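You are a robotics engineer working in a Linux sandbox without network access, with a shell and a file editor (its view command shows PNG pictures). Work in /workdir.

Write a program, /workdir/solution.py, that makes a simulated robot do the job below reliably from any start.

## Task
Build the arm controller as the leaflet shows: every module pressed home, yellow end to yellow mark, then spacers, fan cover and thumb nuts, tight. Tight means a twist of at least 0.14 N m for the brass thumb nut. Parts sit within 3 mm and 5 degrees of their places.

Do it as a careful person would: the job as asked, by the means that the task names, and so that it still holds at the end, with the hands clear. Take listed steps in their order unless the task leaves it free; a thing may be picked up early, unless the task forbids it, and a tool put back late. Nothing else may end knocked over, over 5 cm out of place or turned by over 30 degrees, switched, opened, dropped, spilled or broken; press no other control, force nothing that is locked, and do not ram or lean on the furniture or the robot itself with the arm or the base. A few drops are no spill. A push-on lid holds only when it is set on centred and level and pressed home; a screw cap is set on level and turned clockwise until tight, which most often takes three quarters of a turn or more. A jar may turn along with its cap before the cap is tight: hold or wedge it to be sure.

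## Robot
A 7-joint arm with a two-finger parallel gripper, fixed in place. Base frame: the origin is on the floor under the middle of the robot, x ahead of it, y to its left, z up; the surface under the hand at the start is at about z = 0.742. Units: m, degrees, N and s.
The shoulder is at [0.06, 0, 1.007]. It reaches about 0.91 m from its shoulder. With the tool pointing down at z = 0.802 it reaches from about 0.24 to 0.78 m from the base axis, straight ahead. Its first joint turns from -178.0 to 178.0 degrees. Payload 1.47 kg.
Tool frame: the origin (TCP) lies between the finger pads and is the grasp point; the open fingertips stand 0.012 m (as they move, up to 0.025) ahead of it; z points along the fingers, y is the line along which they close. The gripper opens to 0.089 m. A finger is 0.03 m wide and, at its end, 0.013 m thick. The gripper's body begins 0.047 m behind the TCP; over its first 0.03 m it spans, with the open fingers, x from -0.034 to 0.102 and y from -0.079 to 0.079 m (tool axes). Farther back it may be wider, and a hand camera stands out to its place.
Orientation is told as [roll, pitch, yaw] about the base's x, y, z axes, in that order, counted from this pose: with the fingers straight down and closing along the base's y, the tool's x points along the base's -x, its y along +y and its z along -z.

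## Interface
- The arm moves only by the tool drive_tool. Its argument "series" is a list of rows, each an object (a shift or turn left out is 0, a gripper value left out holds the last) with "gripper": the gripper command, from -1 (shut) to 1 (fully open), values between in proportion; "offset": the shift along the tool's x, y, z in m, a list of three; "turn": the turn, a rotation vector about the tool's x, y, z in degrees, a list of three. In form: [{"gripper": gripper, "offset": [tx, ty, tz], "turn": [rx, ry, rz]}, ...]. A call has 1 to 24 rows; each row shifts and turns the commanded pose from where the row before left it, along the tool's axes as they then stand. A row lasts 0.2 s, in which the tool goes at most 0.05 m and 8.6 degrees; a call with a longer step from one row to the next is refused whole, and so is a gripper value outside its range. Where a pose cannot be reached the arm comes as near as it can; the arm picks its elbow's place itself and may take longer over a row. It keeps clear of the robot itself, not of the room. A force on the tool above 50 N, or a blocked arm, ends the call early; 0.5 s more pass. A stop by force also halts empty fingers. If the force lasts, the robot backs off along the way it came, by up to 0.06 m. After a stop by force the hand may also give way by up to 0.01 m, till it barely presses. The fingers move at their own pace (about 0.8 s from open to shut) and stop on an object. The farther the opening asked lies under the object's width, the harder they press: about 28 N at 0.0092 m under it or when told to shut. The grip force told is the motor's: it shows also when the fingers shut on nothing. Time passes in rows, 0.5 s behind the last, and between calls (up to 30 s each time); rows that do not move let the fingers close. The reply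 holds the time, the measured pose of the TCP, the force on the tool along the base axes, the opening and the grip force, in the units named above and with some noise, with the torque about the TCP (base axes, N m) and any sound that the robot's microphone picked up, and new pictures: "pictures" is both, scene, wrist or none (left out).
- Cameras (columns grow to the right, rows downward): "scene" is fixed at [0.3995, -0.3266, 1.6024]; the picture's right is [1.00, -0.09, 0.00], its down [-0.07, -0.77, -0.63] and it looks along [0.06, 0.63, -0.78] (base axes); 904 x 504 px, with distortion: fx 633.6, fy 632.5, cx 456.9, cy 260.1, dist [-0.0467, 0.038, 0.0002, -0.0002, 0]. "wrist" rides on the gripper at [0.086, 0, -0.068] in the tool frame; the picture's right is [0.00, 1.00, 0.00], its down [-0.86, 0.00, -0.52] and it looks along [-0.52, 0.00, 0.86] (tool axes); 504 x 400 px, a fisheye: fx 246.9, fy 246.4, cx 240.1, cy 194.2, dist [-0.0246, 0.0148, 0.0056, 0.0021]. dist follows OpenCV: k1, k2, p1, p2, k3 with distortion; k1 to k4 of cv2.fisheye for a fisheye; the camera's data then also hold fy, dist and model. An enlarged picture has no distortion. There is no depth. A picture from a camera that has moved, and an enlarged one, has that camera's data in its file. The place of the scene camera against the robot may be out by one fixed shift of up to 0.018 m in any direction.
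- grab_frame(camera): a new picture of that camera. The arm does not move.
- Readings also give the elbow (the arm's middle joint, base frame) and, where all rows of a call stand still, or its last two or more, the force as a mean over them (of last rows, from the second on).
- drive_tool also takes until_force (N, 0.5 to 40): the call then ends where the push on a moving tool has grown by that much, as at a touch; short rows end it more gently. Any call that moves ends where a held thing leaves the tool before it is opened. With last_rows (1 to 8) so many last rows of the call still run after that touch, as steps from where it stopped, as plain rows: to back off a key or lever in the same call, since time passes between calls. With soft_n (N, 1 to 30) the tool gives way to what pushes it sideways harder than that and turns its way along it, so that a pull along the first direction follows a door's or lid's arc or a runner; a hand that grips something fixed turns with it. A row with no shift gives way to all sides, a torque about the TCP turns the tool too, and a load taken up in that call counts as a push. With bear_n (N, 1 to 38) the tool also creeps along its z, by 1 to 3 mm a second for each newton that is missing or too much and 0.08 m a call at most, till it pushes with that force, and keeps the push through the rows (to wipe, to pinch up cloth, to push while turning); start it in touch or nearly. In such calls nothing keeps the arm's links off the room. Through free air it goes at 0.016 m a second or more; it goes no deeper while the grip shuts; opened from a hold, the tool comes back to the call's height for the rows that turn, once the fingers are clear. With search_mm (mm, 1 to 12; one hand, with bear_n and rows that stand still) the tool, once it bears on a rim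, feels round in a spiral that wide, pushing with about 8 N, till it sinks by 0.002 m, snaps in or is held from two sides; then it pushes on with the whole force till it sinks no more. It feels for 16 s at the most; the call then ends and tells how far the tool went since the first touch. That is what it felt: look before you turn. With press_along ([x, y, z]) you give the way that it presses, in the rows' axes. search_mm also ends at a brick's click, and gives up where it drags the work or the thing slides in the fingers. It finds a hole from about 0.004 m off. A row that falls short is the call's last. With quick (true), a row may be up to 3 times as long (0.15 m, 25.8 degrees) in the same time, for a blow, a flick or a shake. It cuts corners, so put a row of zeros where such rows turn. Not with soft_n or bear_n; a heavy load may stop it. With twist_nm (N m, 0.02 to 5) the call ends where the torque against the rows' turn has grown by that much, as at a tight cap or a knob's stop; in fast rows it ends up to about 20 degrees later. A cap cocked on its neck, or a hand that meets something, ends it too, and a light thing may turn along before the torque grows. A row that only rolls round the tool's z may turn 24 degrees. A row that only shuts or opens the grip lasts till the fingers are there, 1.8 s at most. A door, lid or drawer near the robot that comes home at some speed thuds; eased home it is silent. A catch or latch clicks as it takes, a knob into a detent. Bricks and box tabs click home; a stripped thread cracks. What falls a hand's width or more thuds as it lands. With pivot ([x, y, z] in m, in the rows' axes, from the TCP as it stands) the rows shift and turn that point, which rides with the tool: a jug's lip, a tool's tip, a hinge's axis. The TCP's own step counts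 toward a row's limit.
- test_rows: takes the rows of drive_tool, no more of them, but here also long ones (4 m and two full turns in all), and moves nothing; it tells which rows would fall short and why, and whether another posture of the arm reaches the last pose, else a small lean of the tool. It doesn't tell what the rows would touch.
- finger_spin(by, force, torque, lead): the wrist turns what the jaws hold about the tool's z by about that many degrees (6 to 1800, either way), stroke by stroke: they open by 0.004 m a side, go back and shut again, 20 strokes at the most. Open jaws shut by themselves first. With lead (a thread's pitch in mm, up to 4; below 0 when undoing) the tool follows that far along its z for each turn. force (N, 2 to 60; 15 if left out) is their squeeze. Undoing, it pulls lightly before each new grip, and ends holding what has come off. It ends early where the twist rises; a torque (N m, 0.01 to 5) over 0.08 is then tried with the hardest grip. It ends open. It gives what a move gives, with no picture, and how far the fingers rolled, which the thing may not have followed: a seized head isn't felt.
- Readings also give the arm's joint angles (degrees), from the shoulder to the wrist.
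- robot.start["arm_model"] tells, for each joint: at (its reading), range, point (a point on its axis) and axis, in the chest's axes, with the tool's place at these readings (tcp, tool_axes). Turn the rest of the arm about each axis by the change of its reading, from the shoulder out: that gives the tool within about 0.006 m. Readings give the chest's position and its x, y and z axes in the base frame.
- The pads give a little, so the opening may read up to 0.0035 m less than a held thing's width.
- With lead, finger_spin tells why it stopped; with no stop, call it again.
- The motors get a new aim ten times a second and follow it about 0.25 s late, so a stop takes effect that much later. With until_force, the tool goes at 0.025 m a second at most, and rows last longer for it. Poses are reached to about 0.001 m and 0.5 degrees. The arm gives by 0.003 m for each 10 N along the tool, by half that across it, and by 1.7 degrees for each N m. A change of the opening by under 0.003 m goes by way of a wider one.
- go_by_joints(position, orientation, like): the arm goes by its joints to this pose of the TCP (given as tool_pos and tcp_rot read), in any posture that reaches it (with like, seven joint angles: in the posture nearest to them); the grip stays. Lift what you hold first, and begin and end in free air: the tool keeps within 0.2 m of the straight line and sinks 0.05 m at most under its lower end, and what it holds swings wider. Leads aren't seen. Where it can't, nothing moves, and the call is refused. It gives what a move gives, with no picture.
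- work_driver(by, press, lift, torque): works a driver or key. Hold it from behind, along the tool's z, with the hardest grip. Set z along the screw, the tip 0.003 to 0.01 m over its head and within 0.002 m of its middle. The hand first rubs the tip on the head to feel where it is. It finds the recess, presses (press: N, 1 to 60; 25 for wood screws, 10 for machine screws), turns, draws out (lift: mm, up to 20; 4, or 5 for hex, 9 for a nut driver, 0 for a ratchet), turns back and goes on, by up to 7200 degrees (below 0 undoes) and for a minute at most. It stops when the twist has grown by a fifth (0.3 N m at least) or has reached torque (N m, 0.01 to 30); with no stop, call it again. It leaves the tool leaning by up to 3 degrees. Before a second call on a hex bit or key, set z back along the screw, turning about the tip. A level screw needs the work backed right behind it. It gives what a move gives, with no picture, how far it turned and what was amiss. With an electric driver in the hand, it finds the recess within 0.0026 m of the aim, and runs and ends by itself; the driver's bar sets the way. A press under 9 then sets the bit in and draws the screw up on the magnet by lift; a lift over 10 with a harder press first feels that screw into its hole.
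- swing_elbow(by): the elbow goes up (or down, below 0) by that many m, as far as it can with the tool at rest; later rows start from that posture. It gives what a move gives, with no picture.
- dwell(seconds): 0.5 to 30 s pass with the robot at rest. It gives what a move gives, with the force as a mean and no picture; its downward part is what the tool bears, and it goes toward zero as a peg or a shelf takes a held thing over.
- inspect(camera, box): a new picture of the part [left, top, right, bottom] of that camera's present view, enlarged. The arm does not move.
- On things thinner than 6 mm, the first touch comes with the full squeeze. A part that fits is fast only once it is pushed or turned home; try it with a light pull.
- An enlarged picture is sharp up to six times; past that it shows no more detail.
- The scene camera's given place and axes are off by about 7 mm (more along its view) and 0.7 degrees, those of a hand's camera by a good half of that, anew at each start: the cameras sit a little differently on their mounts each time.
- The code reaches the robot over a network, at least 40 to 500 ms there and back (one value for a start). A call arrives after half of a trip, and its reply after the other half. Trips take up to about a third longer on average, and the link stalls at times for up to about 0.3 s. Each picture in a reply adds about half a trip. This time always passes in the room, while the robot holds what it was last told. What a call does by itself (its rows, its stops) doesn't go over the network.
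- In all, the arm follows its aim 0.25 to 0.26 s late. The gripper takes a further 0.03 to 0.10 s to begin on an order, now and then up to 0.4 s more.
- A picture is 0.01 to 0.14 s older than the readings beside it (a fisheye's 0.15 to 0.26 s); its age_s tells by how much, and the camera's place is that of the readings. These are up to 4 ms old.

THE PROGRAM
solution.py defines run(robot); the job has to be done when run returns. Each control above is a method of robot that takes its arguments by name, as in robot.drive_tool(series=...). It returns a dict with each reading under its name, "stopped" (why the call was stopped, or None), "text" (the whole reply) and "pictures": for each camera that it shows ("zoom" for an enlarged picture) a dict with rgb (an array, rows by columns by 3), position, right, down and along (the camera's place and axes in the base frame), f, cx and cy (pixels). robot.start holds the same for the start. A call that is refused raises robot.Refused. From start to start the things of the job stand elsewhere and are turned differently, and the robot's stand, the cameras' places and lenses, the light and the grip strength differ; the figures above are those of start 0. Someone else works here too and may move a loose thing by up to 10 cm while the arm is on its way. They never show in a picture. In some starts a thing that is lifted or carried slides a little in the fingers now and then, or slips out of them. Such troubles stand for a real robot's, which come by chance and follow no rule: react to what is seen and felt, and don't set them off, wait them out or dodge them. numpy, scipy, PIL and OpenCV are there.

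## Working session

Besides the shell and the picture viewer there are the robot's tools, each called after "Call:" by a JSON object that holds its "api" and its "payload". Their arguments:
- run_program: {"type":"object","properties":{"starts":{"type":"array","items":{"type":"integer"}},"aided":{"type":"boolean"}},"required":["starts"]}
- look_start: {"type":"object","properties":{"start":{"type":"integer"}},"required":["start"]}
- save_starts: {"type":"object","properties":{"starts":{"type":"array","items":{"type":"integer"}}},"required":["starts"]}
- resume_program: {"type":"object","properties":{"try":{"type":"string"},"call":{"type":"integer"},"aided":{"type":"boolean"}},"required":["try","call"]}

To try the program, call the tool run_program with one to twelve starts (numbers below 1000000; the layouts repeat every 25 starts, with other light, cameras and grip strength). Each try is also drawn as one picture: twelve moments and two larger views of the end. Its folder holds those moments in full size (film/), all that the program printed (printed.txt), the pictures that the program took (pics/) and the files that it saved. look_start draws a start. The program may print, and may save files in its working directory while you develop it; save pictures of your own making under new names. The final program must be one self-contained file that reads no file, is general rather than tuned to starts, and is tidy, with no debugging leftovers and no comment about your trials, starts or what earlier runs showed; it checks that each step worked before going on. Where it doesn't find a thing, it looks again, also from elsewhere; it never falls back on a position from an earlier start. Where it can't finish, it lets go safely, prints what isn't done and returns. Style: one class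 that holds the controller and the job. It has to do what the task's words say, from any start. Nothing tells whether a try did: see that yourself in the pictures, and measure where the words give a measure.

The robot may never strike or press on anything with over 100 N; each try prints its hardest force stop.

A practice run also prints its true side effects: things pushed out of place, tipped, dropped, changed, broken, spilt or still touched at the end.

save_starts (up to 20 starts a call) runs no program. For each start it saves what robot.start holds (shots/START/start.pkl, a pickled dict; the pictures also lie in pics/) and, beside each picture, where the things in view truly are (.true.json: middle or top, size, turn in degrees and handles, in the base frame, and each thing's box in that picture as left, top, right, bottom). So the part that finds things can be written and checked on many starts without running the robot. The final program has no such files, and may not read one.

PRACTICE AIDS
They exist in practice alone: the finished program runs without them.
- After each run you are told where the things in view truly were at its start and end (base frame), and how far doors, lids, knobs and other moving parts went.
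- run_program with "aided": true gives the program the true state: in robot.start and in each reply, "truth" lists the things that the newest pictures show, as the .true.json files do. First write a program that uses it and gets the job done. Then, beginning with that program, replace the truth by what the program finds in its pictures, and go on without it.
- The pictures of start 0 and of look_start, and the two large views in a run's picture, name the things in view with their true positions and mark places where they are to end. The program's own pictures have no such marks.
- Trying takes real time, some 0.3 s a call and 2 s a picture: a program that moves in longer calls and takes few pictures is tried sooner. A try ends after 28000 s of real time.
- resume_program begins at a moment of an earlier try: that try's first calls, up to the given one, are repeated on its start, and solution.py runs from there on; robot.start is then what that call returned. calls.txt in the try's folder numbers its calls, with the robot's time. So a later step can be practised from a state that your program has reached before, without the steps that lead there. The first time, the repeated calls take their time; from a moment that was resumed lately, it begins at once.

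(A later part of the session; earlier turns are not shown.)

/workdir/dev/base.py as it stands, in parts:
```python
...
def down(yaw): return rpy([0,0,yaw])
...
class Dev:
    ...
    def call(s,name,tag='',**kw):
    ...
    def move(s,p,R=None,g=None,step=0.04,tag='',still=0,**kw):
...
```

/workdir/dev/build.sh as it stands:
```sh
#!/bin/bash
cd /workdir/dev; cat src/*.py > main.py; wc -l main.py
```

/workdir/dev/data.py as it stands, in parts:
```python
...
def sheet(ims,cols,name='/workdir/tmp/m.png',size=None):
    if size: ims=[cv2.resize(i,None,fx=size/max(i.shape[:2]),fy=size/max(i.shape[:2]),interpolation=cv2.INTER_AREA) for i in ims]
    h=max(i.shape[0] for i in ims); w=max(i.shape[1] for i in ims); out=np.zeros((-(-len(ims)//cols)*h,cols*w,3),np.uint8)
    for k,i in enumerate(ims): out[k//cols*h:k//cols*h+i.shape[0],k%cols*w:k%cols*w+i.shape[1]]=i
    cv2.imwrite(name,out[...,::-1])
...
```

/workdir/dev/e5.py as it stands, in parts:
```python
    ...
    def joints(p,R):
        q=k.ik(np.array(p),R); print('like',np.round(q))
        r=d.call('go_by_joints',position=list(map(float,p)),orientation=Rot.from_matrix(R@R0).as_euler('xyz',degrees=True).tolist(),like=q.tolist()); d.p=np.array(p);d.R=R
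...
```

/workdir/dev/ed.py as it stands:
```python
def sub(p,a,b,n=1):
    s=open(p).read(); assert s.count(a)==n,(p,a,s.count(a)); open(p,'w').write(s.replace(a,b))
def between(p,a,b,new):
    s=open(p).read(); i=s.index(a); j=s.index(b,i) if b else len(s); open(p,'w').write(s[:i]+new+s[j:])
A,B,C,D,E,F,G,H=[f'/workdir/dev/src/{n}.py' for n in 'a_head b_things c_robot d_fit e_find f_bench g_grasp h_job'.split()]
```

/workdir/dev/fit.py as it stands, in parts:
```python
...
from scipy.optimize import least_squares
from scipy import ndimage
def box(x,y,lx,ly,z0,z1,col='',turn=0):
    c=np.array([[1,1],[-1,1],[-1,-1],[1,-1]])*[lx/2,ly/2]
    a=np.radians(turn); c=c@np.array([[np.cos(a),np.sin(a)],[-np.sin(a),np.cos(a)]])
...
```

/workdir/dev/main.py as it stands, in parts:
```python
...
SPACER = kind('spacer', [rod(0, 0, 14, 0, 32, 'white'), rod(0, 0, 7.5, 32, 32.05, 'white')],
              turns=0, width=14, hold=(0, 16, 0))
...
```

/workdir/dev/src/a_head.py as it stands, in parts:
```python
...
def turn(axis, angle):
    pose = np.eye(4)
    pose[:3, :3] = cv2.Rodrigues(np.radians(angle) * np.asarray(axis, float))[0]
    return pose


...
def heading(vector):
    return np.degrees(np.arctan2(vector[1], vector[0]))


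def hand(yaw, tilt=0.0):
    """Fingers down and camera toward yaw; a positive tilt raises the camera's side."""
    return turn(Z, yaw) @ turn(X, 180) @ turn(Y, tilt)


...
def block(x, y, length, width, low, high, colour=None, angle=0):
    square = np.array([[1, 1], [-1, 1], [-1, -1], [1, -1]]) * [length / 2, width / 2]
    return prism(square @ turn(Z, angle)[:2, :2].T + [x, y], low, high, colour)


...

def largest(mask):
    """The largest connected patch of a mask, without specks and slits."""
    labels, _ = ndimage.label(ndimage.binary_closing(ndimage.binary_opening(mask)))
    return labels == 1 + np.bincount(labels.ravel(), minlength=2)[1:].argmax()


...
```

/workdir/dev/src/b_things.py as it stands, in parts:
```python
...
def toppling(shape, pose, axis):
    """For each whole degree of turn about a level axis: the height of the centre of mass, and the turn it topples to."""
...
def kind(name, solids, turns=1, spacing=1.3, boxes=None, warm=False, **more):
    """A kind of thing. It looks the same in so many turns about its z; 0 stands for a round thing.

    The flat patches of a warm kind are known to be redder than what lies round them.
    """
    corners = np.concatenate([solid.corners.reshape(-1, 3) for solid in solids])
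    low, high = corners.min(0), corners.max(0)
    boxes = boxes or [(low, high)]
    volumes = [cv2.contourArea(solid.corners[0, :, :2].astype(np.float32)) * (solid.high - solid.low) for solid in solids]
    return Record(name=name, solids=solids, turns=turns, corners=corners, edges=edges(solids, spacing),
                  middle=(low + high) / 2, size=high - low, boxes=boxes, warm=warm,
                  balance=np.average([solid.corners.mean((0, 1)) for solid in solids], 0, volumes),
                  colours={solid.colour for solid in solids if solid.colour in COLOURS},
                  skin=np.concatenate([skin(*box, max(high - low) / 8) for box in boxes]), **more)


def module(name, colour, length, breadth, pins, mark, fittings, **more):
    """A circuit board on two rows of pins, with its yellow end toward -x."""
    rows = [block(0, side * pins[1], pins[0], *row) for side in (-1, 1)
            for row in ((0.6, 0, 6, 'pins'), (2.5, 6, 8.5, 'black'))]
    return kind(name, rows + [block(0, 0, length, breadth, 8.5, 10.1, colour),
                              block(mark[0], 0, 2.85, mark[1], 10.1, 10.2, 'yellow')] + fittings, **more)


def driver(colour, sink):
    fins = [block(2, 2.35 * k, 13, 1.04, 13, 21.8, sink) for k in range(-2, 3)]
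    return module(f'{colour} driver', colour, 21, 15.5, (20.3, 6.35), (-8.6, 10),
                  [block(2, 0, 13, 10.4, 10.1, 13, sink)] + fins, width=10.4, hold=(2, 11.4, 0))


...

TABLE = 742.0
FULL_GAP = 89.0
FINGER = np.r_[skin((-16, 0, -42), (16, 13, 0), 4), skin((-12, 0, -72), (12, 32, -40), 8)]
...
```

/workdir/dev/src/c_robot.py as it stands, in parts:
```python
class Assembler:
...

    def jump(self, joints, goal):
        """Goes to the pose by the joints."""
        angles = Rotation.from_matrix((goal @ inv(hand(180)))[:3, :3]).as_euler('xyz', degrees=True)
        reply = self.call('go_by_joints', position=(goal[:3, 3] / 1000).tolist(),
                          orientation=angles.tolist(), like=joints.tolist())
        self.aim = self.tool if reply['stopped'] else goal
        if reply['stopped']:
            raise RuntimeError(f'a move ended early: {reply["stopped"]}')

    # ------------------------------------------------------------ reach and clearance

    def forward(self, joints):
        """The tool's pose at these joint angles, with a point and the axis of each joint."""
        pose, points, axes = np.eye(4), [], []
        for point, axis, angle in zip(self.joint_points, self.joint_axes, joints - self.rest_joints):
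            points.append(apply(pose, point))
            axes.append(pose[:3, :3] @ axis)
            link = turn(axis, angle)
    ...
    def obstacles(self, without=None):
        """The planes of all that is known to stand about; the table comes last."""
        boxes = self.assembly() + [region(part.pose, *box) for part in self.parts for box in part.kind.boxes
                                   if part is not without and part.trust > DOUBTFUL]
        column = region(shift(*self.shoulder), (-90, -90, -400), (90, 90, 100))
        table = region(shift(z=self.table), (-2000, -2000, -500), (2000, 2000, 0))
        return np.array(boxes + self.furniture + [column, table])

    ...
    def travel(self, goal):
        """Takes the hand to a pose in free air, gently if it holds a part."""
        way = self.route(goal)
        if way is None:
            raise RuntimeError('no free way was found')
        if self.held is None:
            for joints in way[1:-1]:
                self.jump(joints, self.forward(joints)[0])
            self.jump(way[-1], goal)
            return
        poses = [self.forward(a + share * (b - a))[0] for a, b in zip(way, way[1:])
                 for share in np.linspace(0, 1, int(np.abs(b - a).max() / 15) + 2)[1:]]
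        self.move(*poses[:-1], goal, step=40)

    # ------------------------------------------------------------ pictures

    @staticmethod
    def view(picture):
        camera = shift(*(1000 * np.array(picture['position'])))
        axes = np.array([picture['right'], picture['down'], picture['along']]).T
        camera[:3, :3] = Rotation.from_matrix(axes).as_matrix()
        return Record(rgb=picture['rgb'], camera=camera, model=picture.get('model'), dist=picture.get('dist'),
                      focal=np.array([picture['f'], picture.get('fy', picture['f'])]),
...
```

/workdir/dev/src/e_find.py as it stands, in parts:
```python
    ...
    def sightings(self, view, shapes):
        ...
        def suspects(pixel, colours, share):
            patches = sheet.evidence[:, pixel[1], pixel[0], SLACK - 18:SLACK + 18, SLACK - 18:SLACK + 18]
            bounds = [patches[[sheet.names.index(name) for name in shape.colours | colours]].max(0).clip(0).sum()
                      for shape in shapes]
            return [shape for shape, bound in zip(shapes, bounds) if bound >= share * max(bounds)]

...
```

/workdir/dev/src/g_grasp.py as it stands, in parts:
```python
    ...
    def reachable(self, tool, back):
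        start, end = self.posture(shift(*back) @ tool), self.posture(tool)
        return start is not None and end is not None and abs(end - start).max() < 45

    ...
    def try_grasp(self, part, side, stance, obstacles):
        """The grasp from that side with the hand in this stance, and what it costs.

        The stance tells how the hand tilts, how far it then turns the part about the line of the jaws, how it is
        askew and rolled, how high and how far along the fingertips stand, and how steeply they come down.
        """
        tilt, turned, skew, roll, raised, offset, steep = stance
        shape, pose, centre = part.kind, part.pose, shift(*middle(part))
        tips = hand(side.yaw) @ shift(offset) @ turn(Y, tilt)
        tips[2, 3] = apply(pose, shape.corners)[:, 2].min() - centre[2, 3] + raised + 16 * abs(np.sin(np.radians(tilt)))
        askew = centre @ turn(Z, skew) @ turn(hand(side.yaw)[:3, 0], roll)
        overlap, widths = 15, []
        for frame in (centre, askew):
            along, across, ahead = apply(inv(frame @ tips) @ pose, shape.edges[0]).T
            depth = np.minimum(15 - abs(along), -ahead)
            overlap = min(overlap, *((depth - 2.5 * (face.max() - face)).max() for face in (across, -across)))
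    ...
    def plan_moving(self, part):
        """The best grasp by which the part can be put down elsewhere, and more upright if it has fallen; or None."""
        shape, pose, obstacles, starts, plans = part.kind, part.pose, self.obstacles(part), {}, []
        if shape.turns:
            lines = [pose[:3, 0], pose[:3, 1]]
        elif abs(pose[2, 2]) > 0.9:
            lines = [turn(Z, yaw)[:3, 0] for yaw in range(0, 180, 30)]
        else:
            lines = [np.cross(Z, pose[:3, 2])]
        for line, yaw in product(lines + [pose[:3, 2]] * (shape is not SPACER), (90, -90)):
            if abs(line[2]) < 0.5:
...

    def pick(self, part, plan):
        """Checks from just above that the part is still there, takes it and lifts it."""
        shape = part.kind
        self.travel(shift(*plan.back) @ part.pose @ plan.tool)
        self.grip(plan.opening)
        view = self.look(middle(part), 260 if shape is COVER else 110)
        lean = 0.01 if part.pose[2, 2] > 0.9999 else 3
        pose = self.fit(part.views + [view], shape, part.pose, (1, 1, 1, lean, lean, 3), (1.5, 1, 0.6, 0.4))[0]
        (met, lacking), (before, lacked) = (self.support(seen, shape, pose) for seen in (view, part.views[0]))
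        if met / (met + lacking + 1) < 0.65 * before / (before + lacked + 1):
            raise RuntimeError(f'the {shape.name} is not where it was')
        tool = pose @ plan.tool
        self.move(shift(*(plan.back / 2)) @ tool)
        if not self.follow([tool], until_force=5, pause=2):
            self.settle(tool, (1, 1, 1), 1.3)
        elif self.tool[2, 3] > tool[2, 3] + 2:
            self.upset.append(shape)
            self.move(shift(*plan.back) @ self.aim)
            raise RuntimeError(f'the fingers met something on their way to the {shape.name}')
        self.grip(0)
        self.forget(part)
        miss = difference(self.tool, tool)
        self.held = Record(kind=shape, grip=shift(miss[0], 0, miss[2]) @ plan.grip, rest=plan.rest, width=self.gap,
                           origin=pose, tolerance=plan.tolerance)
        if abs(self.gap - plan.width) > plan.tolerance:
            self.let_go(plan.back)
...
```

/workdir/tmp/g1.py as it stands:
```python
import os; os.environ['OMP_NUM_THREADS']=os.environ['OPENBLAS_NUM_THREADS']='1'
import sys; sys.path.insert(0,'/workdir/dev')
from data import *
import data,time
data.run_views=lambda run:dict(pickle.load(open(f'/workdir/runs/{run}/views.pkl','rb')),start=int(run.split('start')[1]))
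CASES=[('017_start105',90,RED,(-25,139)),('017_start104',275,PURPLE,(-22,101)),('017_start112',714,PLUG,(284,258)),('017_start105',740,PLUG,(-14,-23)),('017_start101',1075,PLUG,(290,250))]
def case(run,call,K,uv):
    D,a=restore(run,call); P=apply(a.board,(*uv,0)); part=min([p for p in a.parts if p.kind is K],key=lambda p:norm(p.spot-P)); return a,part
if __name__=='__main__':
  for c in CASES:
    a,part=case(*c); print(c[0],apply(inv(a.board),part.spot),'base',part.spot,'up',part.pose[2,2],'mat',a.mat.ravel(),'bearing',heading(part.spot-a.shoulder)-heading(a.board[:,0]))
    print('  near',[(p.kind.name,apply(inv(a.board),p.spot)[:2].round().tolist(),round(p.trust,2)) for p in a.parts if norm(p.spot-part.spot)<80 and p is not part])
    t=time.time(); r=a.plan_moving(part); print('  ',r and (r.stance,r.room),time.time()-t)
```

```bash
cd /workdir/dev; cp -r src src_017; cat > /tmp/e.py <<'E'
from ed import *
sub(A,"from scipy import ndimage\n","from scipy import ndimage\nfrom scipy.optimize import differential_evolution\n")
sub(A,'''def largest(mask):''','''def bounds(solids):
    """The lowest and the highest corner of the box round the solids."""
    corners = np.concatenate([solid.corners.reshape(-1, 3) for solid in solids])
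    return corners.min(0), corners.max(0)


def largest(mask):''')
sub(B,'''    low, high = corners.min(0), corners.max(0)
    boxes = boxes or [(low, high)]
''','''    low, high = bounds(solids)
    boxes = boxes or [(low, high)]
''')
between(B,"    return kind(name, rows + [block(0, 0, length","\n\n\ndef driver",'''    slab = rows + [block(0, 0, length, breadth, 8.5, 10.1, colour), block(mark[0], 0, 2.85, mark[1], 10.1, 10.2, 'yellow')]
    return kind(name, slab + fittings, boxes=[bounds(fittings), bounds(slab)], **more)''')
sub(E,'''            bounds = [patches[[sheet.names.index(name) for name in shape.colours | colours]].max(0).clip(0).sum()
                      for shape in shapes]
            return [shape for shape, bound in zip(shapes, bounds) if bound >= share * max(bounds)]''','''            totals = [patches[[sheet.names.index(name) for name in shape.colours | colours]].max(0).clip(0).sum()
                      for shape in shapes]
            return [shape for shape, total in zip(shapes, totals) if total >= share * max(totals)]''')

# travel: rows where the joints find no way
between(C,"    def jump(self","    # ------------------------------------------------------------ reach",'''    def jump(self, joints, goal):
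        """Goes to the pose by the joints; tells whether the robot found a way."""
        angles = Rotation.from_matrix((goal @ inv(hand(180)))[:3, :3]).as_euler('xyz', degrees=True)
        try:
            reply = self.call('go_by_joints', position=(goal[:3, 3] / 1000).tolist(),
                              orientation=angles.tolist(), like=joints.tolist())
        except RuntimeError:
            return False
        self.aim = self.tool if reply['stopped'] else goal
        if reply['stopped']:
            raise RuntimeError(f'a move ended early: {reply["stopped"]}')
        return True

''')
between(C,"        if self.held is None:\n            for joints in way[1:-1]","    # ------------------------------------------------------------ pictures",'''        for start, end in zip(way, way[1:]):
            stop = goal if end is way[-1] else self.forward(end)[0]
            if self.held is not None or not self.jump(end, stop):
                shares = np.linspace(0, 1, int(np.abs(end - start).max() / 15) + 2)[1:-1]
                self.move(*(self.forward(start + share * (end - start))[0] for share in shares), stop, step=40)

''')

# grasp search
sub(G,'''        The stance tells how the hand tilts, how far it then turns the part about the line of the jaws, how it is
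        askew and rolled, how high and how far along the fingertips stand, and how steeply they come down.
        """
        tilt, turned, skew, roll, raised, offset, steep = stance
''','''        The stance tells how the hand tilts when it takes the part and when it puts it down, how it is askew
        and rolled, how high and how far along the fingertips stand, and how steeply they come down.
        """
        tilt, later, skew, roll, raised, offset, steep = stance
        turned = later - tilt
''')
between(G,"        shape, pose, obstacles, starts, plans = part.kind","    def pick(self",'''        shape, pose, obstacles, plans = part.kind, part.pose, self.obstacles(part), []
        if shape.turns:
            lines = [pose[:3, 0], pose[:3, 1]]
        elif abs(pose[2, 2]) > 0.9:
            lines = [turn(Z, yaw)[:3, 0] for yaw in range(0, 180, 45)]
        else:
            lines = [np.cross(Z, pose[:3, 2])]
        for line, yaw in product(lines + [pose[:3, 2]] * (shape is not SPACER), (90, -90)):
            if abs(line[2]) < 0.6:
                side = Record(yaw=heading(line) + yaw, slope=100 * abs(line[2]))
                side.heights, side.ends = toppling(shape, pose, hand(side.yaw)[:3, 1])
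                best = differential_evolution(lambda stance: self.try_grasp(part, side, stance, obstacles).cost,
                                              STANCES, popsize=7, maxiter=40, tol=0, polish=False)
                plans.append(self.try_grasp(part, side, best.x, obstacles))
        plans = [plan for plan in plans if plan.room > -0.5 and plan.fall < 7 and self.reachable(pose @ plan.tool, plan.back)]
        return min(plans, key=attrgetter('cost'), default=None)

''')
sub(B,"TABLE = 742.0\n","STANCES = [(-40, 75), (-40, 70), (-45, 45), (-25, 25), (2, 25), (-25, 25), (0, 1)]\nTABLE = 742.0\n")
sub(G,'''            raise RuntimeError(f'the {shape.name} is not where it was')''','''            self.upset.append(shape)
            raise RuntimeError(f'the {shape.name} is not where it was')''')
E
python /tmp/e.py && ./build.sh && cd ../tmp && time python g1.py
```

```text
Traceback (most recent call last):
  File "/tmp/e.py", line 1, in <module>
    from ed import *
ModuleNotFoundError: No module named 'ed'
```

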